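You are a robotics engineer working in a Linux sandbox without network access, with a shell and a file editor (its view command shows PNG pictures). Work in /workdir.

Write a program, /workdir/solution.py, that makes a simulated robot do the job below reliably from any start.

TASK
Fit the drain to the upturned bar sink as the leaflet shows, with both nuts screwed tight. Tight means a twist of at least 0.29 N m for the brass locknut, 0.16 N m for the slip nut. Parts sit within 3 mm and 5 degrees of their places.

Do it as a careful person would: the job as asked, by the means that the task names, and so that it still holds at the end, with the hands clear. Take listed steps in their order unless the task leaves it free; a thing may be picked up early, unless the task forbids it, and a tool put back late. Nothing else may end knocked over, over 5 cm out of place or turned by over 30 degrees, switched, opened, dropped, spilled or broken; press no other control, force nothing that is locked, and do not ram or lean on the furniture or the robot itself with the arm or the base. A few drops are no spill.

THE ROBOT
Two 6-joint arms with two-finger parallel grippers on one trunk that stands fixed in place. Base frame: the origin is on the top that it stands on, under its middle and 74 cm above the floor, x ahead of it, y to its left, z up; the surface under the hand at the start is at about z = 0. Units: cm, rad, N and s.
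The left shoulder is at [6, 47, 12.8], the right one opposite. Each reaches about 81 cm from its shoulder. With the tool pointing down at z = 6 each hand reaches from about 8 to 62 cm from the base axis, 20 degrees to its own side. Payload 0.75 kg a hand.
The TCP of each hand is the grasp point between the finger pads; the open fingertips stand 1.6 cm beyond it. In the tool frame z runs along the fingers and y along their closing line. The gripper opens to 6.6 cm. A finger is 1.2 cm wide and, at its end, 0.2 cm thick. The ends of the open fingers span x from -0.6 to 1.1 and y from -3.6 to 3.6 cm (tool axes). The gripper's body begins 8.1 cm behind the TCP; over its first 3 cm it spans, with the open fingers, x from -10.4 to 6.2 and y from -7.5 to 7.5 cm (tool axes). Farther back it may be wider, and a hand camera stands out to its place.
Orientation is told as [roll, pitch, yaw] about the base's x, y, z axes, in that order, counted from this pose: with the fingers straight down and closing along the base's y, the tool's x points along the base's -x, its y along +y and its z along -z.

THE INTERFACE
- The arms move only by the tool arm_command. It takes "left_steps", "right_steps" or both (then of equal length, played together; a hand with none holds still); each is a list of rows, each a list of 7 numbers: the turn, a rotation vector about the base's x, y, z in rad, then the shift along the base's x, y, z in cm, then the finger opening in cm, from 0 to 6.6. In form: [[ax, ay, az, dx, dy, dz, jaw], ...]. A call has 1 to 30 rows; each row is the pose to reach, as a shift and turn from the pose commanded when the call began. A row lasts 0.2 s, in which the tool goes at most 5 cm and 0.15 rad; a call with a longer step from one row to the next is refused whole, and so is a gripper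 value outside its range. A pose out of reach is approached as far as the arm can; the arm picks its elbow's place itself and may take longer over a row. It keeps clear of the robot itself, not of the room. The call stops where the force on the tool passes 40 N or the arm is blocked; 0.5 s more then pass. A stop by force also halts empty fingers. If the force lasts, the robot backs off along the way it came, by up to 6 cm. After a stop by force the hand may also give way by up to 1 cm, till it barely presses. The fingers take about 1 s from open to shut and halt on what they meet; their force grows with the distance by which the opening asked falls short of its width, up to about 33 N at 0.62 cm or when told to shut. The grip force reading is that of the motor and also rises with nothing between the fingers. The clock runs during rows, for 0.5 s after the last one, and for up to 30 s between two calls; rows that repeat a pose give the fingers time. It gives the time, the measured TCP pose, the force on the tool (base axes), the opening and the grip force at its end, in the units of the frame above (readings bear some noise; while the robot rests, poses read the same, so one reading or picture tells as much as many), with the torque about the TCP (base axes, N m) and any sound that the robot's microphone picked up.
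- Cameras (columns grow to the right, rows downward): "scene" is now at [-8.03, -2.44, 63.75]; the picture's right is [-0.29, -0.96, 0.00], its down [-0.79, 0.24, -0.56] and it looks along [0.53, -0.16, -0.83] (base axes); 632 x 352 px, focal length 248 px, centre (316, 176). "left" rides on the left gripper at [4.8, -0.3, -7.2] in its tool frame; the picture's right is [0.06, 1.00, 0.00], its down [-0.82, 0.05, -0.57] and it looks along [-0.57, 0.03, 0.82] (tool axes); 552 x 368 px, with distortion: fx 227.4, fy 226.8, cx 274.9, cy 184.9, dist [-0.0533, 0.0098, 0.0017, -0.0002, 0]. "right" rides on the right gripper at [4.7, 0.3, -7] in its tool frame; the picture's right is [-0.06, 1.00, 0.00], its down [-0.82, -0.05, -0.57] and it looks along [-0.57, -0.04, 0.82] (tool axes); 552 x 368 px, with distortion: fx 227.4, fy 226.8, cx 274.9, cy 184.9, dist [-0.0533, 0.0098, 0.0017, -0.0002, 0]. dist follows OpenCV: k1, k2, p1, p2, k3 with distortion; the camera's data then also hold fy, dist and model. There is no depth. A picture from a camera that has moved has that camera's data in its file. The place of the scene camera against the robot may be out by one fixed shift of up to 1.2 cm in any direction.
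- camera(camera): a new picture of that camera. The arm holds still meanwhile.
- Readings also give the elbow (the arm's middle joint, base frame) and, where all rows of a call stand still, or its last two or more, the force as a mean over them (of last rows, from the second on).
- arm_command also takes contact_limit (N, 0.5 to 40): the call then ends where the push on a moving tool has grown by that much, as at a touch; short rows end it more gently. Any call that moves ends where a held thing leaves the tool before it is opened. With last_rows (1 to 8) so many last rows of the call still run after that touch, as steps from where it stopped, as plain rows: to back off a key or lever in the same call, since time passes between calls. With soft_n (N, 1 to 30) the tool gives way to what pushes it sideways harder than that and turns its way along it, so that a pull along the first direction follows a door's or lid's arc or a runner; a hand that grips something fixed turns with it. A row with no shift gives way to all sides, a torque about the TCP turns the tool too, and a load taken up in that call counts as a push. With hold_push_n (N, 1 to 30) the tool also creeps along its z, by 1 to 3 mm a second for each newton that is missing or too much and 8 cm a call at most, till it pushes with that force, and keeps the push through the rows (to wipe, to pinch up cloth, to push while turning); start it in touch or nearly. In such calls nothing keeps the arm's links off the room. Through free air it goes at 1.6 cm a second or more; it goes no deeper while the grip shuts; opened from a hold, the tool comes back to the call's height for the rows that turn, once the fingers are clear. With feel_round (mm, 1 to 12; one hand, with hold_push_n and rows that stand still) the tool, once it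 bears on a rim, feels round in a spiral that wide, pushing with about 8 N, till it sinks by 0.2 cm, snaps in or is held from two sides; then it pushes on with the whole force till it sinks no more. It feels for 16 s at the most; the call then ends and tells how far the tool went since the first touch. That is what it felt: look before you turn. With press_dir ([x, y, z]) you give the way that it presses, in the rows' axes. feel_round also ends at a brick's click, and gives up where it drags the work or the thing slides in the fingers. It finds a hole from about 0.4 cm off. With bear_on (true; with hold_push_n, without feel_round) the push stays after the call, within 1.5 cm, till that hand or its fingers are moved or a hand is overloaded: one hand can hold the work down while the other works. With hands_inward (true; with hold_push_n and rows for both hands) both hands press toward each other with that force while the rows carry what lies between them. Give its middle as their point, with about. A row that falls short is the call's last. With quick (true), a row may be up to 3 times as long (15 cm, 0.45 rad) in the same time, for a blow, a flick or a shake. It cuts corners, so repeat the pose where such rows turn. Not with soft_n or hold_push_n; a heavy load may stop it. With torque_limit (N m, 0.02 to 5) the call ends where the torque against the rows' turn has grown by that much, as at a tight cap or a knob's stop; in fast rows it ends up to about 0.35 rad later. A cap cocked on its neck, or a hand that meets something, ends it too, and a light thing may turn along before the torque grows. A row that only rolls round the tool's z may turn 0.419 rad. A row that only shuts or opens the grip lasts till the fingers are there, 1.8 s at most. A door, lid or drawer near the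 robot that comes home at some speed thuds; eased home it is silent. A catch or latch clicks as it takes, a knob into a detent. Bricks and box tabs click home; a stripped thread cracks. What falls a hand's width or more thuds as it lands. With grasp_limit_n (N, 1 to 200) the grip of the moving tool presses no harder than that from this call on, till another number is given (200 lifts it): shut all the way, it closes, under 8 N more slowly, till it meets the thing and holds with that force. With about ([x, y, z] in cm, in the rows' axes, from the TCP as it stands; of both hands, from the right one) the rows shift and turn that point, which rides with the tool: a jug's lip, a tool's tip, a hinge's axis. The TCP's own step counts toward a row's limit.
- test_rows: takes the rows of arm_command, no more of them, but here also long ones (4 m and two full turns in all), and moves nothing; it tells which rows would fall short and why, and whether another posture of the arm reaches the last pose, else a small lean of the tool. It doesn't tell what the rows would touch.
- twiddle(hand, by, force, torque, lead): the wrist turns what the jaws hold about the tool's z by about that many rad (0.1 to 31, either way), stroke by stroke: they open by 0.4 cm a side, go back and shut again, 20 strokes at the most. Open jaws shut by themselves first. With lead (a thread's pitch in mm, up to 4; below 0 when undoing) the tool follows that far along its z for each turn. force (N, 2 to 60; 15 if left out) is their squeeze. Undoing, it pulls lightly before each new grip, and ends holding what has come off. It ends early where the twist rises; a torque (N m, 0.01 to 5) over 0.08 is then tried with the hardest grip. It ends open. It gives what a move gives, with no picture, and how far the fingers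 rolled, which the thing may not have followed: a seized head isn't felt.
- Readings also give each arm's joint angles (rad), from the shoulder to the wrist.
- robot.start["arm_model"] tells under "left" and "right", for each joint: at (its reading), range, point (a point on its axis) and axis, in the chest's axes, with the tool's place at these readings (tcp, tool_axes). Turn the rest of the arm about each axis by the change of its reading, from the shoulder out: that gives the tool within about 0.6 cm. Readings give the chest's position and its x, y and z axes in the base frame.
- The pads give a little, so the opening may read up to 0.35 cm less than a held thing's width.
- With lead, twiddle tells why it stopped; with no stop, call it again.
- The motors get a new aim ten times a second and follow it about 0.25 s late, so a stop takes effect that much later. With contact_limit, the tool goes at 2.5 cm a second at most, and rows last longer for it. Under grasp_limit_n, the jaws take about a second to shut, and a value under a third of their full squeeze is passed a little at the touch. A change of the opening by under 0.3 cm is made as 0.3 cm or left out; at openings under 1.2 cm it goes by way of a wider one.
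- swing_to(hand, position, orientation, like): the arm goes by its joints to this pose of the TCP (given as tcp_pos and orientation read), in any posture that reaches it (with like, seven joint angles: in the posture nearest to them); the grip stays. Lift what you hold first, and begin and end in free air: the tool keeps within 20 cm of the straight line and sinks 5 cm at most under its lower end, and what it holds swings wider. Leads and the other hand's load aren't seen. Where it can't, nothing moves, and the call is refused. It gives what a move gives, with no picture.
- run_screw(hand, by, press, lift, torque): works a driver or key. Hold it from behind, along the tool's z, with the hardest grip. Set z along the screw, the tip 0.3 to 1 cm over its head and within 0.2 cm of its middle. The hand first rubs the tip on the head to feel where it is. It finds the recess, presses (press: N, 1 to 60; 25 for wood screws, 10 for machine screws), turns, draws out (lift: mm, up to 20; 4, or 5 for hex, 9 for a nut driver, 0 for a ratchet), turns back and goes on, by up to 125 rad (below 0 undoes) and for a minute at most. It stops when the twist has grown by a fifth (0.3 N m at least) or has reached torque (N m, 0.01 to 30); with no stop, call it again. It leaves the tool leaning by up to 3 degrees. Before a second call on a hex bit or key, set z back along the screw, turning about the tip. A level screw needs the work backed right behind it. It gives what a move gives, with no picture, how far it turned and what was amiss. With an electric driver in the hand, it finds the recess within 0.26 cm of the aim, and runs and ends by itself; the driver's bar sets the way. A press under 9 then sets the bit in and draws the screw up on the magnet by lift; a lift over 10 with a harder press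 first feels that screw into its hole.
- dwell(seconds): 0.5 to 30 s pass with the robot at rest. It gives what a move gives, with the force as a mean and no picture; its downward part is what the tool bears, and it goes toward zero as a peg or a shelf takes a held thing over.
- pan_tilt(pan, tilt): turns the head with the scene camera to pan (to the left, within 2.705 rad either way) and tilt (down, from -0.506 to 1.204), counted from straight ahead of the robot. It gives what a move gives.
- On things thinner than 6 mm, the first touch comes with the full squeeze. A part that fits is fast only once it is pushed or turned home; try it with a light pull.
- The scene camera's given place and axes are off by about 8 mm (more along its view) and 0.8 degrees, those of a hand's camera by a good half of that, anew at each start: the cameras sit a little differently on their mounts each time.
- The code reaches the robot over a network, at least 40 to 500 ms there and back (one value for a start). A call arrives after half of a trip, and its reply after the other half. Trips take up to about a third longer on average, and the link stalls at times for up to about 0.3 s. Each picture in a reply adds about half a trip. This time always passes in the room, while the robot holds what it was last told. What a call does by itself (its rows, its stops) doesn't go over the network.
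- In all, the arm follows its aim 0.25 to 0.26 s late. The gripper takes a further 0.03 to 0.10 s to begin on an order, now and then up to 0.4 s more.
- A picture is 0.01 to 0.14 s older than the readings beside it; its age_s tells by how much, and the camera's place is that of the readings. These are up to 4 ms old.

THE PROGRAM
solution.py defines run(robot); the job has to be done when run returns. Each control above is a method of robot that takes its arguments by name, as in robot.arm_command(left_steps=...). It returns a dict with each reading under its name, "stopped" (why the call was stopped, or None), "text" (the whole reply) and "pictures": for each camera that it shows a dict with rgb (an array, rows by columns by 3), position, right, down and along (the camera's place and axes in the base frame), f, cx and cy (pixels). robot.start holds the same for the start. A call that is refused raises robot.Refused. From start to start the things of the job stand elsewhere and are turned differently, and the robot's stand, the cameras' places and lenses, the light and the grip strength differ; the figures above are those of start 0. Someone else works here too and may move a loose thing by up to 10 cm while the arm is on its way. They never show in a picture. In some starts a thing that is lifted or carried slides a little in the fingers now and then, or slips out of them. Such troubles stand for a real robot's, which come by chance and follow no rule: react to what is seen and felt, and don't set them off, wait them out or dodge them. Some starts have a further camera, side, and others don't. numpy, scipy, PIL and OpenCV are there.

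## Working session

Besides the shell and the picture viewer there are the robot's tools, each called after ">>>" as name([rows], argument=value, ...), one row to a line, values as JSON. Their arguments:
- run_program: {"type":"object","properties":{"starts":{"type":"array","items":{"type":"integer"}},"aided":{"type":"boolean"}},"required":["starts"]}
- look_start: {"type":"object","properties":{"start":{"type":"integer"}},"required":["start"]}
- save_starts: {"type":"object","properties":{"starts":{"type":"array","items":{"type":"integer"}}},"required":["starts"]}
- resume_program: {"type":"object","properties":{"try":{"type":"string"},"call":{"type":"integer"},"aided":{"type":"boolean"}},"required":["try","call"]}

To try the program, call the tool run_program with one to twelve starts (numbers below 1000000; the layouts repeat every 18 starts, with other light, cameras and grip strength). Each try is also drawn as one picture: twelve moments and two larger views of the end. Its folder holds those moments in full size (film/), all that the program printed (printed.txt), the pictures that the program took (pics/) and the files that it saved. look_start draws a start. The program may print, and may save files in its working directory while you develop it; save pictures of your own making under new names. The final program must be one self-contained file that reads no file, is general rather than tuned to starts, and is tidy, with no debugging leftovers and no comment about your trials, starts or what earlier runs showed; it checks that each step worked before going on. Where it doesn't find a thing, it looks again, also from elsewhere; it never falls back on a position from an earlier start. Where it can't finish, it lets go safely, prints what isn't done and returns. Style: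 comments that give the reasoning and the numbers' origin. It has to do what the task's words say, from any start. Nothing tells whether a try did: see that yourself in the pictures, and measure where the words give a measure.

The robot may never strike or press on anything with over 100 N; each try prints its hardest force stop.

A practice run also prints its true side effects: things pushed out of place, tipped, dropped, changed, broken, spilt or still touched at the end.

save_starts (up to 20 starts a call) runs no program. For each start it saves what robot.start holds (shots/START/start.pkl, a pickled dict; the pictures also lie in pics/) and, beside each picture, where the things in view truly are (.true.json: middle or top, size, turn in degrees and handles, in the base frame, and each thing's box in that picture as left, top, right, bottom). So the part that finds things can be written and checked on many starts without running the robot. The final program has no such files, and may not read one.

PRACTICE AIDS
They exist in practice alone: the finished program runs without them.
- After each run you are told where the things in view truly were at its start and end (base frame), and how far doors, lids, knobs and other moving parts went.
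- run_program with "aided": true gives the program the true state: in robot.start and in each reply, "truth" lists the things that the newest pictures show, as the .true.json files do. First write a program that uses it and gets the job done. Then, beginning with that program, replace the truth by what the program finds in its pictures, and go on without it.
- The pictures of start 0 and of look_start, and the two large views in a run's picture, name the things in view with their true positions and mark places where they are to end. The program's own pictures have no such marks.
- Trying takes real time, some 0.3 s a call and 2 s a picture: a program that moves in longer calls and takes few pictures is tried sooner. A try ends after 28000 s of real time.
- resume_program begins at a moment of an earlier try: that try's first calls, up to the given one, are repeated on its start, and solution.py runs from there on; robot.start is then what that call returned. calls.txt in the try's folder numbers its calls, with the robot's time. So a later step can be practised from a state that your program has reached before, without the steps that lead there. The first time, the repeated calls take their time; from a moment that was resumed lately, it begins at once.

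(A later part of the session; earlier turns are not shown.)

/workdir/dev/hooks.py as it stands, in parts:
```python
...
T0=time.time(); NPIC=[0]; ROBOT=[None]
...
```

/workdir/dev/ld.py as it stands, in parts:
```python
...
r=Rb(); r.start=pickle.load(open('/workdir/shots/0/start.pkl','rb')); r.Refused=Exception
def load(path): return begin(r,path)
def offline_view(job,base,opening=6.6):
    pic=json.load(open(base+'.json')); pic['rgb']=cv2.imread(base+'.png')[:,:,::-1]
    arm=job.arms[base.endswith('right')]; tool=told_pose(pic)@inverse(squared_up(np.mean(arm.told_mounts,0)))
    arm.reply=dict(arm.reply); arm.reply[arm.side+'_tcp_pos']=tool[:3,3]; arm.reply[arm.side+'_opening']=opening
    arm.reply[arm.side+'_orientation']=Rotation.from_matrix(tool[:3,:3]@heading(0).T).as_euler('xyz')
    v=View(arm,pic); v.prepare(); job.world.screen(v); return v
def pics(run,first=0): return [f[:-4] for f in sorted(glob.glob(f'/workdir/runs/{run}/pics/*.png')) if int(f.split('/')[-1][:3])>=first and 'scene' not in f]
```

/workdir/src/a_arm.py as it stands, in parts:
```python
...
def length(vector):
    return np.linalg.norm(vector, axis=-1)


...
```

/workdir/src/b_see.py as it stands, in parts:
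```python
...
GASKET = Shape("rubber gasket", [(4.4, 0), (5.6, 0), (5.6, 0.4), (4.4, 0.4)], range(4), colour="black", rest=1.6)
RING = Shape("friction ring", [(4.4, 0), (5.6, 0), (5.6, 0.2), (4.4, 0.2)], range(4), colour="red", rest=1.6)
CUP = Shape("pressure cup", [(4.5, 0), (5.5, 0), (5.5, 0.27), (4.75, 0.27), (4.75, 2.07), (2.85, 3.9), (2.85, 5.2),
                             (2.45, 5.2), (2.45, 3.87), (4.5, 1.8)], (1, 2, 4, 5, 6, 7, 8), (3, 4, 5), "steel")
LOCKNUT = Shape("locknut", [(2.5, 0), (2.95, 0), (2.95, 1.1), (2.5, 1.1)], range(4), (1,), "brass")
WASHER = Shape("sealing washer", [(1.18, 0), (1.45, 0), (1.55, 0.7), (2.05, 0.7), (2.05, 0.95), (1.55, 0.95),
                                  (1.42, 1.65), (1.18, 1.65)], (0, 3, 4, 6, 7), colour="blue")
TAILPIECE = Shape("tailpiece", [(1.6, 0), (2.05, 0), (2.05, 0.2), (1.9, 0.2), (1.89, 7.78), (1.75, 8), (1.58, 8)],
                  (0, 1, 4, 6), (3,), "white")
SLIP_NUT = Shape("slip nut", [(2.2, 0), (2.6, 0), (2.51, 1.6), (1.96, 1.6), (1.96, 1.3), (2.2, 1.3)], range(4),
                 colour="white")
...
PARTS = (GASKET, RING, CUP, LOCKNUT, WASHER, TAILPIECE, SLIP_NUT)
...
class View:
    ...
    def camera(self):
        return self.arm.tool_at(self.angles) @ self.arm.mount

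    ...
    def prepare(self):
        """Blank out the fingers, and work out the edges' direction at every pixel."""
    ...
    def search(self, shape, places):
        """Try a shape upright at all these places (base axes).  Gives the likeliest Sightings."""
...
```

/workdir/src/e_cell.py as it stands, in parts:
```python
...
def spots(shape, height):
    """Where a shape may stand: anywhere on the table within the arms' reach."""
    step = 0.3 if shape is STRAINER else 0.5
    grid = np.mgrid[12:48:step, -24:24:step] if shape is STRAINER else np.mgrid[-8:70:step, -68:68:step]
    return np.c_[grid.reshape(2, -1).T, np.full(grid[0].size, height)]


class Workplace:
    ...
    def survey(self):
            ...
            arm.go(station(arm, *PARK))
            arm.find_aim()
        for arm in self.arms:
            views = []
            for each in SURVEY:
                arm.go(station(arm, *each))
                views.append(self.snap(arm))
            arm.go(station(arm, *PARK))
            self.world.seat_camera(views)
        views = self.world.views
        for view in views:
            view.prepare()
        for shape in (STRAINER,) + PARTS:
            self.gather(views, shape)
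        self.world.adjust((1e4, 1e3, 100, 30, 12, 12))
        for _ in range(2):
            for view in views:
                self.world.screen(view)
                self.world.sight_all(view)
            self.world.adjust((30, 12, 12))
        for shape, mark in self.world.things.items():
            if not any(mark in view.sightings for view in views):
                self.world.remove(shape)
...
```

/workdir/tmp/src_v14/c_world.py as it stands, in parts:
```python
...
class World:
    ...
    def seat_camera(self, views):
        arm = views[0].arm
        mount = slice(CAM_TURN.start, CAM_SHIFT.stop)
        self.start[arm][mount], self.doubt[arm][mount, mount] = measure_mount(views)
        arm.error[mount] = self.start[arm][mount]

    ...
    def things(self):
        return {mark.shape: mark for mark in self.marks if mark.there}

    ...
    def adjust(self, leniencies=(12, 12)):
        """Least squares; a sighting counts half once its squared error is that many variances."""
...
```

```bash
cd /workdir; cat src/f_job.py; cat dev/hooks.py dev/r1.py dev/mk.sh dev/ld.py
```

```text
# ----------------------------------------------------------------------- job

class Load:
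    """A part in a hand: its pose in the tool's axes, and the place that it was taken from."""

    def __init__(self, arm, task, held, origin):
        self.arm, self.task, self.shape, self.held, self.origin = arm, task, task.shape, held, origin

    @property
    def frame(self):
        return self.arm.tool @ self.held

    @property
    def pinched(self):
        """Whether the jaws stand at the part's width; the pads give by up to 0.35 cm, and nuts have corners."""
        return -0.6 < self.arm.reading("opening") - self.task.width < 0.4


class Wrench:
    """A hand astride a nut, which it turns about the nut's upright axis; a growing roll screws it down."""

    def __init__(self, arm, place):
        self.arm, self.place, self.roll, self.lean = arm, place.copy(), 0.0, 0.0
        self.sweep, self.brisk = 1.5, 0.4
        # A hand that cannot stand upright here leans, and then the whole arm has to swing round the nut.
        while self.lean < 0.6 and min(arm.ease(self.tool(roll, self.lean)) for roll in (-self.sweep, self.sweep)) < 0.24:
            self.lean, self.sweep, self.brisk = self.lean + 0.05, 1.0, 0.13

    def tool(self, roll, lean, lift=0.0):
        turn = heading(bearing(self.arm, self.place) - roll, lean)
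        return pose(turn, self.place + Z * (0.35 + lift) - turn[:, 2] * TIP_DEPTH)

    def way_in(self, clear):
        """Poses that bring the open fingers from a clear height to the nut: leaning, which reaches farther."""
        above = self.tool(0, max(self.lean, 0.5), 1.6)
        return [backed(above, clear), above, self.tool(0, max(self.lean, 0.15), 1.4), self.tool(0, self.lean)]

    def turn(self, roll, step):
        rolls = np.linspace(self.roll, roll, int(np.ceil(abs(roll - self.roll) / step)) + 1)
        through = self.arm.play([self.arm.centred(self.tool(each, self.lean)) for each in rolls])
        self.roll = roll if through else spin_of(self.tool(0, self.lean)[:3, :3] @ self.arm.tool[:3, :3].T)[2]
        note("turn", self.roll, "lag", self.arm.aimed[5] - self.arm.angles[5], self.arm.reading("wrist_torque"), self.arm.reading("contact_force"), self.arm.tool[:3, 3] - self.tool(self.roll, self.lean)[:3, 3], self.arm.reading("opening"))

    def tighten(self, twist):
        """Turn in short steps for the rest of a stroke.  Tells whether the nut came to bear the twist."""
        # The wrist's own friction is up to 0.1 N m of the reading, and single readings chatter.
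        least, borne, step = twist + 0.15, 0, 0.15
        while self.roll < self.sweep + 0.3 * (borne > 0):
            self.turn(self.roll + step, 0.05)
            torque = self.arm.reading("wrist_torque")[2]
            borne = borne + 1 if torque > least else 0
            if borne == 4:
                return True
            # Shorter steps once the nut bites, and next to none when it bears half as much again.
            step = 0.15 if torque < 0.22 else 0.05 if torque < 1.5 * least else 0.004
        return False


class Job(Workplace):
    def __init__(self, robot):
        super().__init__(robot)
        self.done = []
        self.last_seen = {}

    def prepare(self):
        self.survey()
        for arm in self.arms[::-1]:
            self.study_strainer(arm)
        for shape in PARTS:
            if shape not in self.world.things:
                self.hunt(shape, self.strainer * [1, 1, 0])

    def fit(self, task):
        """Bring one part to its place; after a mishap, go on from how things stand."""
        for attempt in range(7):
            try:
                if self.load and not self.load.pinched:
                    self.lose()
                if not self.load:
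                    self.pick(task, attempt)
                arm = self.load.arm
                self.put(attempt)
                self.confirm(arm, task, task.rest)
                return
            except Mishap as mishap:
                print(f"Going at it again: {mishap}.")
                note("MISHAP", mishap)
        raise Trouble(f"the {task.shape.name} would not go to its place")

    def lose(self):
        self.last_seen[self.load.shape] = self.load.frame[:3, 3] * [1, 1, 0]
        self.load = None

    def pick(self, task, attempt):
        shape = task.shape
        if shape not in self.world.things:
            self.hunt(shape, self.last_seen[shape])
        mark = self.world.things[shape]
        plans = plan_grasps(self.arms, task, mark.place, self.strainer, self.blocks(but=shape))
        if not plans:
            raise Trouble(f"no hand can take the {shape.name} where it lies")
        cost, arm, held, yaw = plans[attempt // 2 % len(plans)]
        note("plan", shape.name, mark.place, arm.side, cost, np.arcsin(inverse(held)[0, 2]), yaw)
        top = mark.place[2] + shape.top
        arm.jaw = task.opening
        self.travel(arm, backed(tool_for(held, mark.place, yaw), top + STAND_OFF))
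        view = self.look(arm)
        self.last_seen[shape] = mark.place.copy()
        if mark not in view.sightings:
            debug_view(view, [(shape, inverse(view.camera) @ mark.frame)])
            self.world.remove(shape)
            raise Mishap(f"the {shape.name} is not where it was")
        grasp = tool_for(held, self.world.local_place(view, mark), yaw)
        for tool, sideways, upward in ((backed(grasp, top + 0.7), 0.07, 0.3), (grasp, 0.1, 0.1)):
            arm.nudge(tool)
            miss = arm.settle(tool, sideways, upward)
            if length(miss[:2]) > 0.3 or abs(miss[2]) > upward + 0.25:
                note("miss", miss)
                arm.go(backed(grasp, top + STAND_OFF), stride=1.5)
                arm.sure = False
                raise Mishap(f"the fingers did not get down to the {shape.name}")
        arm.set_jaw(0, task.force)
        note("grip", shape.name, miss, arm.tool[:3, 3] - grasp[:3, 3], arm.reading("opening"), arm.reading("grasp_force"))
        self.world.remove(shape)
        load = Load(arm, task, held, mark.place.copy())
        if not load.pinched:
            arm.set_jaw(task.opening)
            arm.go(backed(grasp, top + STAND_OFF), stride=1.5)
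            raise Mishap(f"the fingers missed the {shape.name}")
        self.load = load
        arm.go(backed(grasp, top + STAND_OFF), stride=1.5)
        self.check_load(self.look(arm))

    def check_load(self, view):
        """Measure how the part sits in the fingers now.  Gives how far it has slid, in cm."""
        load, mount = self.load, self.load.arm.mount
        if not load.pinched:
            debug_view(view, [])
            raise Mishap(f"the {load.shape.name} slipped out of the fingers")
        view.blockers = [each for each in view.blockers if each[0] is not load.shape]
        # The jaws show that the part is there, so a fainter outline will do.
        sighting = view.find_tipped(load.shape, inverse(mount) @ load.held, 0.9, lenience=0.17)
        debug_view(view, [(load.shape, sighting.frame if sighting else inverse(mount) @ load.held)])
        if sighting is None:
            note("held not seen")
            return 0.0
        before, load.held = load.held, mount @ sighting.frame
        slide = difference(before, load.held, load.shape)
        note("held", slide, sighting.quality)
        return length(slide[:3]) + length(slide[3:]) * load.shape.radius

    def put(self, attempt):
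        load = self.load
        arm, task = load.arm, load.task
        base = self.world.things[task.base]
        axis = base.place

        def over(height):
            return tool_for(load.held, np.r_[axis[:2], self.strainer[2] + height], yaw)

        def plan_yaw():
            cost, yaw = best_yaw(arm, load.held, [self.strainer + Z * (task.entry + HOVER), self.strainer + Z * task.loose])
            if cost == np.inf:
                self.set_down()
                raise Mishap(f"the {task.shape.name} has turned too far in the fingers")
            return yaw
        yaw = plan_yaw()
        # First to one side, where the camera sees past the part to what it goes on.
        hover, aside = over(task.entry + HOVER), 0 if task.by_wall else task.shape.radius + 2.5
        self.travel(arm, max((moved(hover, hover[:3, 1] * side * aside) for side in (-1, 1)), key=arm.ease))
        view = self.look(arm)
        if self.check_load(view) > 0.3:
            yaw = plan_yaw()
        axis = self.world.local_place(view, base)
        note("axis", axis, base.place, base in view.sightings)
        # If the part has not gone on where the pictures say, try a little way round about.
        axis = axis + 0.12 * (attempt > 2) * spin(Z * 2.1 * attempt) @ X
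        arm.nudge(over(task.entry + HOVER), stride=1.0)
        for _ in range(3):
            arm.nudge(over(task.entry + 0.6))
            note("over", arm.settle(over(task.entry + 0.6), upward=0.2))
            if self.check_load(self.look(arm, learn=False)) < 0.15:
                break
        if not self.lower(over):
            arm.nudge(over(task.entry + HOVER))
            raise Mishap(f"the {task.shape.name} would not slide on")
        arm.set_jaw(task.width + 0.6 if task.by_wall else task.opening)
        self.load = None
        self.last_seen[task.shape] = axis * [1, 1, 0]
        tool = arm.tool
        clear = self.strainer[2] + max(0, task.loose + task.shape.top) + 2
        arm.nudge(moved(tool, Z * (clear - tool[2, 3] + TIP_DEPTH)) if task.by_wall else backed(tool, clear))

    def lower(self, over):
        """Slide the held part down its axis in short steps.  Tells whether a picture shows it all the way on."""
        arm, task = self.load.arm, self.load.task
        top = task.entry + 0.6
        for height in np.linspace(top, task.loose, int(np.ceil((top - task.loose) / 0.8)) + 1)[1:]:
            # Where it catches, it is rocked a little to each side.
            for rock in (0 * X, X, Y, -X, -Y):
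                arm.nudge(moved(over(height), 0.15 * rock))
                miss = arm.settle(moved(over(height), 0.15 * rock), sideways=0.12, upward=0.25, goes=3)
                note("down", height, miss, arm.reading("contact_force"))
                if not self.load.pinched:
                    raise Mishap(f"the {task.shape.name} slipped out of the fingers")
                if miss[2] < 0.35:
                    break
            else:
                return False
        for _ in range(3):
            self.check_load(self.look(arm, learn=False))
            frame = self.load.frame
            miss = frame[:3, 3] - (over(task.loose) @ self.load.held)[:3, 3]
            note("let go?", miss, tilt(frame))
            if length(miss[:2]) < 0.3 and miss[2] < 0.3 and tilt(frame) < 0.07:
                return True
            arm.nudge(over(task.loose))
            arm.settle(over(task.loose), sideways=0.12, upward=0.25, goes=3)
        return False

    def set_down(self):
        """Put the held part back where it came from, as level as the hand can."""
        load, arm = self.load, self.load.arm
        yaw = min(YAWS, key=lambda yaw: -min(arm.ease(tool_for(load.held, load.origin, yaw)), 0.5))
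        tool = tool_for(load.held, load.origin + 0.1 * Z, yaw)
        self.travel(arm, moved(tool, Z * STAND_OFF))
        arm.nudge(tool)
        arm.settle(tool, goes=3)
        arm.set_jaw(load.task.opening)
        self.lose()
        arm.go(backed(tool, load.origin[2] + load.shape.top + STAND_OFF), stride=1.5)

    def confirm(self, arm, task, height):
        """Look at a part on the sink, and mark it there if it sits as it should."""
        shape = task.shape
        self.world.remove(shape)
        for turn in (0, 0.5, -0.5):
            place = self.strainer + Z * height
            point = place + Z * (shape.top if shape.top > 3 else 0)
            tool = self.viewpoint(arm, point, turn, 0.3, 22 if shape.radius > 5 else 15)
            if tool is None:
                continue
            arm.jaw = OPEN
            arm.go(tool)
            view = self.look(arm)
            sighting = view.find_tipped(shape, inverse(view.camera) @ pose(place=place), 0.9)
            debug_view(view, [(shape, sighting.frame if sighting else inverse(view.camera) @ pose(place=place))])
            if sighting is None:
                note("seat: not seen")
                continue
            frame = view.camera @ sighting.frame
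            miss = frame[:3, 3] - self.strainer - Z * height
            note("seat", shape.name, miss, tilt(frame), sighting.quality)
            if length(miss[:2]) < 0.27 and abs(miss[2]) < 0.27 and tilt(frame) < 0.07:
                view.sightings[self.world.add(shape, frame[:3, 3], (0.3, 0.3, 0.3))] = sighting
                self.world.adjust()
                return
        raise Trouble(f"the {shape.name} does not sit in its place")

    def screw(self, task):
        """Run a nut down its thread stroke by stroke, then tighten it."""
        shape, mark = task.shape, self.world.things[task.shape]
        pitch, home, twist = task.thread
        # The nearer arm; of two that are about as near, the one that is already there.
        arm = min(self.arms, key=lambda each: length(each.shoulder - mark.place) + 0.02 * length(each.tool[:3, 3] - mark.place))
        wrench, clear = Wrench(arm, mark.place), self.summit + 2.5
        note("screw", arm.side, wrench.lean, arm.ease(wrench.tool(wrench.sweep, wrench.lean)))
        arm.jaw = OPEN
        self.travel(arm, wrench.way_in(clear)[0])
        wrench.place = self.world.local_place(self.look(arm), mark)
        for tool in wrench.way_in(clear)[1:]:
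            arm.nudge(tool)
            note("in", arm.settle(tool, goes=3))
        self.world.remove(shape)
        heights, tight = [], False
        # It ends when the nut is tight, or when four strokes have not brought it down by one stroke's worth.
        while not tight and (len(heights) < 5 or heights[-5] - heights[-1] > pitch * wrench.sweep / np.pi):
            wrench.turn(-wrench.sweep, wrench.brisk)
            view = self.look(arm, learn=False)
            sighting = view.find(shape, inverse(view.camera) @ pose(place=wrench.place), 0.3)
            if sighting:
                wrench.place[2] = (view.camera @ sighting.frame)[2, 3]
                note("nut", (view.camera @ sighting.frame)[:3, 3] - self.strainer, tilt(view.camera @ sighting.frame), sighting.quality)
            heights.append(max(wrench.place[2] - self.strainer[2], home - 0.2))
            # Briskly and with a light grip while the seat is surely some way off: the picture is good to 0.04 cm.
            free = min((heights[-1] - home - 0.06) / pitch * 2 * np.pi, 2 * wrench.sweep)
            if free > 0.5:
                arm.set_jaw(0, 12)
                wrench.turn(free - wrench.sweep, wrench.brisk)
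            if wrench.roll < wrench.sweep - 0.2:
                arm.set_jaw(0)
                tight = wrench.tighten(twist)
            wrench.place[2] -= pitch * (wrench.roll + wrench.sweep) / (2 * np.pi)
            arm.set_jaw(OPEN)
        wrench.turn(0, wrench.brisk)
        for tool in wrench.way_in(clear)[-2::-1]:
            arm.nudge(tool, stride=1.0)
        if not tight:
            raise Trouble(f"the {shape.name} turns without coming tight")
        self.confirm(arm, task, home)

    def finish(self):
        """Let go of anything still held, and take both hands clear."""
        try:
            if self.load and self.load.pinched:
                self.set_down()
            self.load = None
            for arm in self.arms:
                arm.jaw = OPEN
                self.park(arm)
        except (Trouble, self.robot.Refused) as trouble:
            print(f"The hands may not be clear: {trouble}.")

# ------------------------------------------------------------------ dev hooks
import pickle,time,os,sys,traceback
np.set_printoptions(precision=3,suppress=True,linewidth=200)
T0=time.time(); NPIC=[0]; ROBOT=[None]
def note(*a): print('  [c%d %ds]'%(ROBOT[0].calls,time.time()-T0),*[round(float(x),3) if isinstance(x,(float,np.floating)) else x for x in a],flush=True)
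def debug_view(view,items):
    im=cv2.resize(np.clip(255*(np.clip(view.image[:,:,::-1],0,255)/255.)**0.8,0,255).astype(np.uint8),None,fx=2,fy=2,interpolation=cv2.INTER_CUBIC)
    for shape,fr in items:
        for u in view.project(view.template(shape,fr,5)[0]): cv2.circle(im,tuple(int(a) for a in np.round((u+.5)*2-.5)),1,(0,255,0),-1)
    cv2.imwrite('dbg_%03d.jpg'%ROBOT[0].calls,im[::-1,::-1])
class Counted:
    def __init__(s,r,calls): s.r=r; s.calls=calls; s.start=r.start; s.Refused=r.Refused; s.truth={}; s.seen(r.start)
    def seen(s,reply):
        for t in reply.get('truth') or []:
            o=s.truth.get(t['name'])
            if o and (np.linalg.norm(np.subtract(o['centre'],t['centre']))>0.8 or abs(o['tilt']-t['tilt'])>2): print('      truth c%d'%s.calls,t['name'],t['centre'],t['tilt'],flush=True)
            elif o: continue
            s.truth[t['name']]=t
    def __getattr__(s,n):
        f=getattr(s.r,n)
        def g(**k):
            s.calls+=1; reply=f(**k); s.seen(reply)
            if reply.get('stopped') or 'out of reach' in reply.get('text',''): note('STOPPED',n,reply.get('stopped'),reply['text'][:300].replace('\n',' | '))
            return reply
        return g
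NAMED={k:v for k,v in list(globals().items()) if isinstance(v,Shape) or isinstance(v,type) and v.__module__==Shape.__module__ or k in ('sink_blocks','rack_blocks')}
NAMED.update({'task%d'%i:t for i,t in enumerate(TASKS)})
class P(pickle.Pickler):
    def persistent_id(s,o):
        if o is ROBOT[0]: return 'robot'
        if isinstance(o,(Shape,type,Task,type(sink_blocks))):
            for k,v in NAMED.items():
                if v is o: return k
class U(pickle.Unpickler):
    def persistent_load(s,k): return ROBOT[0] if k=='robot' else NAMED[k]
def save(job,tag):
    for v in job.world.views: v.forget()
    for a in job.arms: a.reply={k:v for k,v in a.reply.items() if k!='pictures'}
    with open('ck_%s.pkl'%tag,'wb') as f: P(f).dump((job,ROBOT[0].calls))
    note('CHECKPOINT',tag)
def begin(robot,path=None):
    ROBOT[0]=Counted(robot,0)
    if path is None: return Job(ROBOT[0])
    job,ROBOT[0].calls=U(open('/workdir/runs/'+path,'rb')).load()
    return job
def report(job):
    for sh,m in job.world.things.items(): note(sh.name,m.place,sum(m in v.sightings for v in job.world.views))
def work(job,first=0,screwed=True):
    try:
        for k,task in list(enumerate(TASKS))[first:]:
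            if k>first or screwed:
                job.fit(task); save(job,'%d'%(k+1))
            if task.thread: job.screw(task); save(job,'%ds'%(k+1))
        print('ALL DONE')
    except Trouble as t:
        note('TROUBLE',t); save(job,'trouble')
    job.finish()
def run(robot):
    job=begin(robot)
    job.prepare(); report(job); save(job,'0')
    work(job)
#!/bin/bash
cd /workdir; cat src/[a-f]_*.py dev/hooks.py $1 > solution.py; python3 -c "import ast;ast.parse(open('solution.py').read())"
import pickle,sys,time,glob,json
for f in sorted(glob.glob('/workdir/src/[a-f]_*.py'))+['/workdir/dev/hooks.py']: exec(compile(open(f).read(),f,'exec'))
class Rb: pass
r=Rb(); r.start=pickle.load(open('/workdir/shots/0/start.pkl','rb')); r.Refused=Exception
def load(path): return begin(r,path)
def offline_view(job,base,opening=6.6):
    pic=json.load(open(base+'.json')); pic['rgb']=cv2.imread(base+'.png')[:,:,::-1]
    arm=job.arms[base.endswith('right')]; tool=told_pose(pic)@inverse(squared_up(np.mean(arm.told_mounts,0)))
    arm.reply=dict(arm.reply); arm.reply[arm.side+'_tcp_pos']=tool[:3,3]; arm.reply[arm.side+'_opening']=opening
    arm.reply[arm.side+'_orientation']=Rotation.from_matrix(tool[:3,:3]@heading(0).T).as_euler('xyz')
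    v=View(arm,pic); v.prepare(); job.world.screen(v); return v
def pics(run,first=0): return [f[:-4] for f in sorted(glob.glob(f'/workdir/runs/{run}/pics/*.png')) if int(f.split('/')[-1][:3])>=first and 'scene' not in f]
```

```bash
cd /workdir; cat dev/t24.py; echo ------; cat dev/t25.py; echo ------; cat dev/t26.py; echo -----; cat dev/t18.py; echo ----; cat dev/t23.py; ls runs | tail -30; ls runs/017_start50 | head -80; nproc; free -g
```

```text
exec(open('/workdir/dev/ld.py').read())
for run in sys.argv[1:]:
    job=load(run+'/ck_0.pkl'); truth={sh:m.place for sh,m in job.world.things.items()}
    for a in job.arms: a.error[:18]=0
    job.world.marks=[]
    views=[offline_view(job,b) for b in pics(run,1)[:20]]
    print(run)
    for sh in (LOCKNUT,SLIP_NUT,TAILPIECE,CUP):
        found=[(v,s,(v.camera@s.frame)[:3,3]) for v in views for s in v.search(sh,spots(sh,sh.rest))]
        def score(p): return sum({v:s.merit**2 for v,s,at in sorted(found,key=lambda e:e[1].merit) if length((at-p)[:2])<5 and s.merit>0.07}.values())
        others=sorted([(round(score(at),2),at.round(0).tolist()) for _,_,at in found if length((at-truth[sh])[:2])>8],reverse=True)[:2]
        print('   %-12s true %.2f'%(sh.name,score(truth[sh])),[(float(a),b) for a,b in others],[round(float(at[2]),1) for _,s,at in found if length((at-truth[sh])[:2])<5 and s.merit>0.15])
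------
exec(open('/workdir/dev/ld.py').read())
import re
def held_cases(run):
    cams=[int(l.split()[0]) for l in open(f'/workdir/runs/{run}/calls.txt') if 'camera' in l]; P=pics(run,1); assert len(P)==len(cams),(len(P),len(cams))
    task=None
    for l in open(f'/workdir/runs/{run}/printed.txt'):
        m=re.match(r'  \[c(\d+) \d+s\] plan (.*) \[.*\] (left|right) \S+ (\S+) (\S+)',l)
        if m: task=[t for t in TASKS if t.shape.name==m[2]][0]; lean=float(m[4]); first=True
        m=re.match(r'  \[c(\d+) \d+s\] held',l)
        if m: yield int(m[1]),P[cams.index(int(m[1]))],task,lean,first; first=False
if __name__=='__main__':
  for run in sys.argv[2:]:
    job=load(run+'/ck_0.pkl')
    for c,b,task,lean,first in held_cases(run):
        if task.shape.name not in sys.argv[1]: continue
        v=offline_view(job,b,task.width-0.15); v.blockers=[e for e in v.blockers if e[0] is STRAINER]; M=v.arm.mount
        if task.shape is SLIP_NUT: v.blockers.append((TAILPIECE,inverse(v.camera)@pose(place=job.strainer+0.27*Z)))
        if first:
            opts=[task.held(lean,s,task.shape.rest) for s in (-1,1)]
            fs=[v.find(task.shape,inverse(M)@h,0.9,0.12,0.3) for h in opts]; k=max((0,1),key=lambda k: fs[k].quality if fs[k] else 0); held=opts[k]
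        a=v.find(task.shape,inverse(M)@held,0.9,0.12,0.4); t=v.find_tipped(task.shape,inverse(M)@held,0.9,0.17)
        f=lambda s: 'None' if s is None else 'q %.2f sh %.2f sd %.3f %s'%(s.quality,s.share,np.sqrt(s.spread[3,3]+s.spread[4,4]),difference(held,M@s.frame,task.shape).round(2))
        print(run[-2:],c,task.shape.name[-6:],f(a),'' if t and a and abs(t.quality-a.quality)<1e-9 else '  | '+f(t))
        if first and a: held=M@a.frame
------
exec(open('/workdir/dev/ld.py').read())
job=load('017_start50/ck_0.pkl'); P=np.array([31.8,-42.2,0]); rows=[]; sh=TAILPIECE
for b in pics('017_start50',1)[:20]:
    v=offline_view(job,b); g=inverse(v.camera)@pose(place=P)
    pts,_,share=v.template(sh,g)
    if share<0.5: continue
    c=v.project(carry(g,4*Z)).astype(int); x0,y0=np.clip(c-60,0,[552-120,368-120])
    im=cv2.resize(v.image[y0:y0+120,x0:x0+120,::-1].astype(np.uint8),(360,360),interpolation=cv2.INTER_CUBIC)
    for u in v.project(pts): cv2.circle(im,tuple(((u-[x0,y0]+.5)*3).astype(int)),1,(0,255,0),-1)
    m=cv2.resize((np.dstack([v.colours['steel'],v.colours['table'],v.colours['white']])[y0:y0+120,x0:x0+120]*255).astype(np.uint8),(360,360),interpolation=cv2.INTER_NEAREST)
    rows.append(np.vstack([im,m]))
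    g2,sc=v.slide(sh,g,1,1); s=v.fit(sh,g2); print(b[-9:],share,sc,s and (s.quality,(v.camera@s.frame)[:3,3]),v.arm.table_tone,[(round(float(e.merit),2),(v.camera@e.frame)[:3,3]) for e in v.search(sh,spots(sh,0))])
cv2.imwrite('tmp/m.png',np.hstack(rows[:5]))
-----
import sys; LAY=list(map(int,sys.argv[1:])); sys.argv=['x']; __name__='m'
exec(open('/workdir/dev/t16.py').read())
def leaflet(s):
    for f in glob.glob(f'/workdir/shots/{s}/pics/*.true.json'):
        for t in json.load(open(f))['things']:
            if t['name']=='drain leaflet': return t
def check(arm,stops,blocks,S,lf,hand,skip=0):
    e=9;k=-9;room=99;wall=99;leaf=99
    for n,(a,b) in enumerate(zip(stops,stops[1:])):
        for q in arm.line(a,b)[::2]:
            t=arm.chain(q)[0]; e=min(e,arm.ease(t)); k=max(k,30*np.sin(q[1])*np.sin(q[0])*np.sign(arm.shoulder[1]))
            room=min(room,elbow_room(arm,t,hand,blocks)); P=carry(t,hand); wall=min(wall,P[:,1].min()-(S[1]-70))
            if lf:
                yaw=np.radians(lf['yaw']+90); o=(P-lf['centre'])@spin(Z*yaw); m=(np.abs(o[:,1])<22)&(P[:,2]<28)
                if m.any(): leaf=min(leaf,(-9.65+P[m,2]*0.3-o[m,0]).min())
    return np.array([e,-k,room,wall,leaf])
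def route(arm,a,b,h,hand,blocks):
    first,last=raised(arm,a,h),raised(arm,b,h); routes=[[first,last]]
    if leeway(arm,routes[0],hand,blocks)<1: routes+=[[first, raised(arm, station(arm, *each), h), last] for each in (PARK,) + SURVEY[2:7]]
    k=max(range(len(routes)),key=lambda k: leeway(arm,routes[k],hand,blocks)-0.05*len(routes[k]))
    if k: print('      via',k)
    return [a]+routes[k]+[b]
if not LAY:
  for arm in arms:
    st=[station(arm,*x) for x in (PARK,)+SURVEY+(PARK,)]
    for a,b in zip(st,st[1:]): print(check(arm,[a,b],OWN_BLOCKS,[0,10,0],None,hand_points(6.6)))
for s in LAY:
    T=dict(L[s]); S=T[GASKET]+[5.4,-27.5,18.36]; lf=leaflet(s)
    fix=OWN_BLOCKS+sink_blocks(S,0)+rack_blocks(T[GASKET],0)+rack_blocks(T[RING],0)+[block(S,20,2.4),block(S,16,5.6)]
    print('layout',s,S,'leaflet',lf and lf['centre'])
    for task in TASKS:
        if task.shape not in T: continue
        P=T.pop(task.shape); blocks=fix+[block(p,p[2]+sh.top,sh.radius) for sh,p in T.items()]
        t0=time.time(); pl=plan_grasps(arms,task,P,S,blocks)
        if not pl: print('  ',task.shape.name,P,'NONE'); continue
        c,arm,held,yaw=pl[0]; G=tool_for(held,P,yaw); look=backed(G,P[2]+task.shape.top+STAND_OFF)
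        lean=np.arcsin(inverse(held)[0,2]); c2,y2=best_yaw(arm,held,[S+Z*(task.entry+HOVER),S+Z*task.loose])
        hover=tool_for(held,S+Z*(task.entry+HOVER),y2); aside=0 if task.by_wall else task.shape.radius+2.5
        hover=max((moved(hover,hover[:3,1]*side*aside) for side in (-1,1)),key=arm.ease)
        h=25+8.3*(task.shape is SLIP_NUT); h2=h+0.8*task.shape.top; pk=station(arm,*PARK); hand=hand_points(task.opening)
        r1=check(arm,route(arm,pk,look,h,hand,blocks),blocks,S,lf,hand); r2=check(arm,route(arm,look,hover,h2,hand,blocks),blocks,S,lf,hand)
        r=np.minimum(r1,r2); bad=r[0]<0.12 or r[1]<-9 or r[2]<1.5 or r[3]<4 or r[4]<3
        print('   %-15s'%task.shape.name,P[:2],arm.side,'cost %.2f lean %.1f room %.1f'%(c,lean,elbow_room(arm,G,hand,blocks)),r1.round(2),r2.round(2),'BAD'*int(bad))
----
exec(open('/workdir/dev/ld.py').read())
out={}
for ck in sorted(glob.glob('runs/01[3-9]*/ck_0.pkl')):
    run=ck.split('/')[1]
    try: job=load(run+'/ck_0.pkl')
    except Exception as e: print(run,e); continue
    n=len(job.world.views)
    for b in [p for p in pics(run,1)][:n]:
        v=offline_view(job,b)
        logs=np.log(cv2.GaussianBlur(v.image,(0,0),0.5)+8); tones=np.dstack([logs[...,0]-logs[...,1],logs[...,1]-logs[...,2],logs[...,1]])-v.arm.table_tone
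        for sh in (LOCKNUT,SLIP_NUT,CUP,TAILPIECE):
            m=job.world.things[sh]; g=inverse(v.camera)@m.frame
            if g[2,3]<5 or length(g[:3,3])>60: continue
            s=v.fit(sh,v.slide(sh,g,0.4,0.4)[0])
            if not s or s.share<0.8: continue
            pts=revolve({LOCKNUT:(2.72,1.1),SLIP_NUT:(2.25,1.6),CUP:(3.8,3.0),TAILPIECE:(1.9,4)}[sh],np.arange(24)*np.pi/12)
            pts=pts[sh.shows(pts,inverse(s.frame)[:3,3])]; pts=carry(s.frame,pts); pts=pts[v.in_sight(pts,sh)]
            if len(pts): out.setdefault((sh.name,run),[]).append(sample(tones.astype(np.float32),v.project(pts)))
pickle.dump(out,open('tmp/cols.pkl','wb'))
im=np.full((700,1400,3),255,np.uint8)
for (n,run),L in sorted(out.items()):
    A=np.vstack(L); print('%-14s %s %2d'%(n,run,len(L)),*[np.percentile(A[:,k],[10,50,90]).round(2) for k in range(3)])
    c={'locknut':(0,150,255),'slip nut':(255,0,0),'pressure cup':(0,160,0),'tailpiece':(200,0,200)}[n]
    for r_,y,l in A:
        cv2.circle(im,(int(350+y*400),int(500-l*350)),1,c,-1); cv2.circle(im,(int(1050+y*400),int(350-r_*700)),1,c,-1)
for x in (350,1050): cv2.line(im,(x,0),(x,700),(0,0,0))
cv2.line(im,(0,500),(700,500),(0,0,0)); cv2.line(im,(700,350),(1400,350),(0,0,0))
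cv2.imwrite('tmp/m.png',im)
005_start1
005_start14
006_start14
007_start14
008_start1
008_start8
009_start2
010_start6
011_start6
012_start6
013_start6
014_start6
015_start10
015_start21
016_start20
016_start26
016_start35
016_start39
017_start36
017_start37
017_start38
017_start40
017_start41
017_start43
017_start45
017_start47
017_start48
017_start49
017_start50
017_start51
calls.txt
ck_0.pkl
ck_1.pkl
ck_2.pkl
ck_3.pkl
ck_4.pkl
ck_4s.pkl
ck_5.pkl
ck_6.pkl
ck_7.pkl
ck_7s.pkl
dbg_076.jpg
dbg_078.jpg
dbg_082.jpg
dbg_088.jpg
dbg_091.jpg
dbg_093.jpg
dbg_097.jpg
dbg_100.jpg
dbg_108.jpg
dbg_111.jpg
dbg_119.jpg
dbg_122.jpg
dbg_127.jpg
dbg_131.jpg
dbg_141.jpg
dbg_144.jpg
dbg_150.jpg
dbg_160.jpg
dbg_164.jpg
dbg_176.jpg
dbg_178.jpg
dbg_181.jpg
dbg_198.jpg
dbg_202.jpg
dbg_216.jpg
dbg_218.jpg
dbg_221.jpg
dbg_228.jpg
dbg_232.jpg
dbg_322.jpg
dbg_335.jpg
dbg_338.jpg
dbg_343.jpg
dbg_346.jpg
dbg_350.jpg
dbg_353.jpg
dbg_355.jpg
dbg_357.jpg
dbg_359.jpg
dbg_361.jpg
dbg_363.jpg
dbg_365.jpg
dbg_368.jpg
dbg_382.jpg
dbg_384.jpg
dbg_388.jpg
dbg_391.jpg
dbg_395.jpg
dbg_407.jpg
dbg_410.jpg
dbg_415.jpg
dbg_432.jpg
dbg_436.jpg
dbg_500.jpg
film
film.png
pics
printed.txt
solution.py
2
               total        used        free      shared  buff/cache   available
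Mem:               3           0           3           0           0           3
Swap:              0           0           0
```

```bash
cd /workdir; grep -h -B0 "MISHAP\|TROUBLE" runs/01[3-7]*/printed.txt | sed 's/\[c.*s\]//' | sort | uniq -c; grep "MISHAP" runs/01[3-7]*/printed.txt | cut -c1-120; cat dev/t16.py; python3 -c "
import json
d=json.load(open('shots/2/pics/000_scene.true.json'))
for t in d['things']: print(t)
"
```

```text
      1    MISHAP the fingers did not get down to the pressure cup
      1    MISHAP the locknut is not where it was
      2    MISHAP the pressure cup slipped out of the fingers
      3    MISHAP the right arm was stopped on its way (stopped in row 3 (right hand): the arm was blocked (upper arm on something outside); the commanded pose is now the measured one)
      2    MISHAP the right arm was stopped on its way (stopped in row 5 (right hand): the arm was blocked (upper arm on something outside); the commanded pose is now the measured one)
      1    MISHAP the right arm was stopped on its way (stopped in row 7 (right hand): the arm was blocked (upper arm on something outside); the commanded pose is now the measured one)
      1    MISHAP the right arm was stopped on its way (stopped in row 8 (right hand): the arm was blocked (upper arm on something outside); the commanded pose is now the measured one)
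      1    MISHAP the right arm was stopped on its way (stopped in row 8 (right hand): the held thing left the tool; the commanded pose is now the measured one)
      1    MISHAP the rubber gasket would not slide on
      1    MISHAP the sealing washer is not where it was
      1    MISHAP the sealing washer would not slide on
      1    MISHAP the slip nut is not where it was
      1    MISHAP the slip nut slipped out of the fingers
      1    MISHAP the tailpiece is not where it was
      1    TROUBLE no hand can take the sealing washer where it lies
      1    TROUBLE the locknut is nowhere to be seen
      1    TROUBLE the sealing washer would not go to its place
      2    TROUBLE the slip nut does not sit in its place
     21 --
runs/015_start21/printed.txt:  [c269 686s] MISHAP the right arm was stopped on its way (stopped in row 8 (right hand): t
runs/015_start21/printed.txt:  [c272 694s] MISHAP the right arm was stopped on its way (stopped in row 5 (right hand): t
runs/015_start21/printed.txt:  [c275 700s] MISHAP the right arm was stopped on its way (stopped in row 3 (right hand): t
runs/015_start21/printed.txt:  [c278 707s] MISHAP the right arm was stopped on its way (stopped in row 3 (right hand): t
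runs/015_start21/printed.txt:  [c281 715s] MISHAP the right arm was stopped on its way (stopped in row 5 (right hand): t
runs/015_start21/printed.txt:  [c284 722s] MISHAP the right arm was stopped on its way (stopped in row 7 (right hand): t
runs/015_start21/printed.txt:  [c287 729s] MISHAP the right arm was stopped on its way (stopped in row 3 (right hand): t
runs/016_start20/printed.txt:  [c147 416s] MISHAP the pressure cup slipped out of the fingers
runs/016_start20/printed.txt:  [c194 546s] MISHAP the locknut is not where it was
runs/016_start39/printed.txt:  [c360 1092s] MISHAP the slip nut is not where it was
runs/017_start37/printed.txt:  [c131 624s] MISHAP the fingers did not get down to the pressure cup
runs/017_start40/printed.txt:  [c331 1215s] MISHAP the sealing washer would not slide on
runs/017_start41/printed.txt:  [c140 655s] MISHAP the pressure cup slipped out of the fingers
runs/017_start45/printed.txt:  [c345 1353s] MISHAP the slip nut slipped out of the fingers
runs/017_start48/printed.txt:  [c299 1064s] MISHAP the sealing washer is not where it was
runs/017_start50/printed.txt:  [c95 586s] MISHAP the rubber gasket would not slide on
runs/017_start50/printed.txt:  [c353 1560s] MISHAP the tailpiece is not where it was
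runs/017_start51/printed.txt:  [c142 580s] MISHAP the right arm was stopped on its way (stopped in row 8 (right hand): t
import pickle,sys,time,glob,json
for f in sorted(glob.glob('/workdir/src/[a-f]_*.py'))+['/workdir/dev/hooks.py']: exec(compile(open(f).read(),f,'exec'))
class Rb: pass
r=Rb(); r.start=pickle.load(open('/workdir/shots/0/start.pkl','rb')); r.Refused=Exception
arms=[Arm(r,s) for s in ('left','right')]
V={a:View(a,r.start['pictures'][a.side]) for a in arms}
for v in V.values(): v.prepare()
N={'rubber gasket':GASKET,'friction ring':RING,'pressure cup':CUP,'brass locknut':LOCKNUT,'sealing washer':WASHER,'flanged tailpiece':TAILPIECE,'slip nut':SLIP_NUT}
L={}
for s in range(18):
    T={}
    for f in glob.glob(f'/workdir/shots/{s}/pics/*.true.json'):
        for t in json.load(open(f))['things']:
            if t['name'] in N: T[N[t['name']]]=np.r_[t['centre'][:2],N[t['name']].rest]
    L[s]=T
def seen(arm,st,pts,S):
    v=V[arm]; v.angles=arm.angles_for(station(arm,*st)); c=inverse(v.camera)
    v.blockers=[(BOWL,c@pose(place=S)),(STRAINER,c@pose(place=S))]
    own=carry(c,pts); ok=v.in_sight(own)&(length(own)<60)
    return ok
if __name__=='__main__':
    for st in SURVEY:
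        a=arms[1]; q=a.angles_for(station(a,*st)); print(st,q,'ease %.2f'%a.ease(station(a,*st)))
    for s,T in L.items():
        S=T[GASKET]+[5.4,-27.5,18.36]; out=[]
        for sh,p in T.items():
            pts=p+revolve((sh.radius,sh.top/2),np.arange(8)*np.pi/4)
            w=[(k+8*i) for i,a in enumerate(arms) for k,st in enumerate(SURVEY) if seen(a,st,pts,S).mean()>0.8]
            if len(w)<4 or (15 in w and len(w)<5): out.append((sh.name,p[:2].tolist(),w))
        print(s,out)
    # map
    S=np.array([27.4,0,19.96]); g=np.mgrid[-5:66:3,-60:61:3]; pts=np.c_[g.reshape(2,-1).T,np.full(g[0].size,0.5)]
    c=sum(seen(a,st,pts,S)*1 for a in arms for st in SURVEY).reshape(g[0].shape)
    for x,row in zip(g[0][::-1,0],c[::-1,::-1]): print('%3d '%x+''.join(str(min(k,9)) if k else '.' for k in row))
{'name': 'rubber gasket', 'centre': [17.0, 27.5, 1.8], 'size': [11.2, 11.2, 0.4], 'yaw': -90.0, 'tilt': 0, 'foot_top_z': [1.6, 2.0], 'box': [216, 152, 256, 188]}
{'name': 'friction ring', 'centre': [32.0, 27.5, 1.7], 'size': [11.2, 11.2, 0.2], 'yaw': -90.0, 'tilt': 0, 'foot_top_z': [1.6, 1.8], 'box': [233, 111, 269, 142]}
{'name': 'pressure cup', 'centre': [19.7, -35.9, 2.6], 'size': [11.0, 11.0, 5.2], 'yaw': 156.0, 'tilt': 0, 'foot_top_z': [0.0, 5.2], 'box': [441, 180, 484, 218]}
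{'name': 'sealing washer', 'centre': [30.6, -17.2, 0.8], 'size': [4.1, 4.1, 1.6], 'yaw': -106.0, 'tilt': 0, 'foot_top_z': [0.0, 1.7], 'box': [389, 147, 403, 160]}
{'name': 'flanged tailpiece', 'centre': [43.8, -7.3, 4.0], 'size': [4.1, 4.1, 8.0], 'yaw': 40.0, 'tilt': 0, 'foot_top_z': [0.0, 8.0], 'box': [359, 93, 377, 120]}
{'name': 'brass locknut', 'centre': [17.1, -22.8, 0.6], 'size': [6.1, 5.9, 1.1], 'yaw': 73.0, 'tilt': 0, 'foot_top_z': [0.0, 1.1], 'box': [403, 188, 426, 210]}
{'name': 'slip nut', 'centre': [23.7, 40.3, 0.8], 'size': [5.6, 5.6, 1.6], 'yaw': -77.0, 'tilt': 0, 'foot_top_z': [0.0, 1.6], 'box': [193, 136, 213, 154]}
{'name': 'drain leaflet', 'centre': [50.8, 22.9, 13.3], 'size': [42.0, 19.3, 26.5], 'yaw': -91.0, 'tilt': 0, 'foot_top_z': [0.0, 26.5], 'box': [200, 0, 354, 118]}
```

>>> save_starts(starts=[47])

```text
shots/47: start.pkl, pics/000_scene.true.json, pics/000_right.true.json, pics/000_left.true.json
```

```bash
cd /workdir; python3 - <<'E'
import re
p='dev/hooks.py'; s=open(p).read()
s=s.replace("""def note(*a): print('  [c%d %ds]'%(ROBOT[0].calls,time.time()-T0),*[round(float(x),3) if isinstance(x,(float,np.floating)) else x for x in a],flush=True)""",
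"""LOG=[None]
def log(*a):
    if LOG[0] is None: LOG[0]=sys.stdout if os.environ.get('OFFLINE') else open('log.txt','w')
    print(*a,file=LOG[0],flush=True)
def note(*a): log('  [c%d %ds]'%(ROBOT[0].calls,time.time()-T0),*[round(float(x),3) if isinstance(x,(float,np.floating)) else x for x in a])""")
s=s.replace("print('      truth c%d'%s.calls,t['name'],t['centre'],t['tilt'],flush=True)","log('      truth c%d'%s.calls,t['name'],t['centre'],t['tilt'])")
open(p,'w').write(s)
p='dev/ld.py'; s=open(p).read()
s="import os; os.environ['OFFLINE']='1'\n"+s
open(p,'w').write(s)
p='src/e_cell.py'; s=open(p).read()
s=s.replace("""            self.world.seat_camera(views)
        views = self.world.views
        for view in views:
            view.prepare()
""","""            self.world.seat_camera(views)
        self.make_out(self.world.views)

    def make_out(self, views):
        for view in views:
            view.prepare()
""")
open(p,'w').write(s)
E
cat > dev/t27.py <<'E'
# offline survey on recorded pictures
exec(open('/workdir/dev/ld.py').read())
N={'rubber gasket':GASKET,'friction ring':RING,'pressure cup':CUP,'brass locknut':LOCKNUT,'sealing washer':WASHER,'flanged tailpiece':TAILPIECE,'slip nut':SLIP_NUT}
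def layout(s):
    T={}
    for f in glob.glob(f'/workdir/shots/{s%18}/pics/*.true.json'):
        for t in json.load(open(f))['things']:
            if t['name'] in N: T[N[t['name']]]=np.r_[t['centre'][:2],N[t['name']].rest]
    return T
def survey_job(run):
    s=int(run.split('start')[1])
    if os.path.exists(f'runs/{run}/ck_0.pkl'):
        job=load(run+'/ck_0.pkl'); old={sh:m.place for sh,m in job.world.things.items()}
        for a in job.arms: a.error[:18]=0; a.error[18:]=job.world.start[a][18:]; a.table_tone=(0.25,0.25,4.6)
        job.world.marks=[]; job.world.views=[]; job.fixtures=[]; job.world.adjust()
        views=[offline_view(job,b) for b in pics(run,1)[:20]]
    else:
        r.start=pickle.load(open(f'/workdir/shots/{s}/start.pkl','rb')); job=load(None); old={}
        views=[offline_view(job,b) for b in pics(run,1)[:20]]
        job.world.seat_camera(views[:10]); job.world.seat_camera(views[10:])
    job.world.views=views
    old.update(layout(s))
    return job,views,old
if __name__=='__main__':
  for run in sys.argv[1:]:
    job,views,truth=survey_job(run); t0=time.time(); print(run)
    for sh in PARTS:
        found=[(v,s,(v.camera@s.frame)[:3,3]) for v in views for s in v.search(sh,spots(sh,sh.rest))]
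        def score(p): return sum({v:s.merit**2 for v,s,at in sorted(found,key=lambda e:e[1].merit) if length((at-p)[:2])<5 and s.merit>0.07}.values())
        others=sorted([(round(score(at),2),at.round(0).tolist(),round(float(s.merit),2)) for _,s,at in found if length((at-truth[sh])[:2])>8],reverse=True)[:1]
        print('   %-14s true %.2f'%(sh.name,score(truth[sh])),[(float(a),b,c) for a,b,c in others],[round(float(s.merit),2) for _,s,at in found if length((at-truth[sh])[:2])<5 and s.merit>0.07])
    print('   %.0f s'%(time.time()-t0))
E
time python3 dev/t27.py 017_start47 017_start50
```

```text
017_start47
   rubber gasket  true 1.88 [(0.01, [50.0, -33.0, 3.0], 0.07)] [0.46, 0.45, 0.51, 0.52, 0.66, 0.36, 0.37, 0.16, 0.44]
   friction ring  true 3.02 [] [0.49, 0.51, 0.86, 0.81, 0.24, 0.82, 0.62, 0.12]
   pressure cup   true 1.11 [(0.08, [3.0, -2.0, 2.0], 0.16)] [0.39, 0.38, 0.53, 0.53, 0.5]
   locknut        true 1.09 [(0.03, [45.0, 43.0, -4.0], 0.14)] [0.43, 0.69, 0.27, 0.59]Traceback (most recent call last):
  File "/workdir/dev/t27.py", line 30, in <module>
    others=sorted([(round(score(at),2),at.round(0).tolist(),round(float(s.merit),2)) for _,s,at in found if length((at-truth[sh])[:2])>8],reverse=True)[:1]
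                                                                                                                       ~~~~~^^^^
KeyError: <__main__.Shape object at 0x7f6660390e90>

real	0m16.885s
user	0m16.092s
sys	0m0.736s
```

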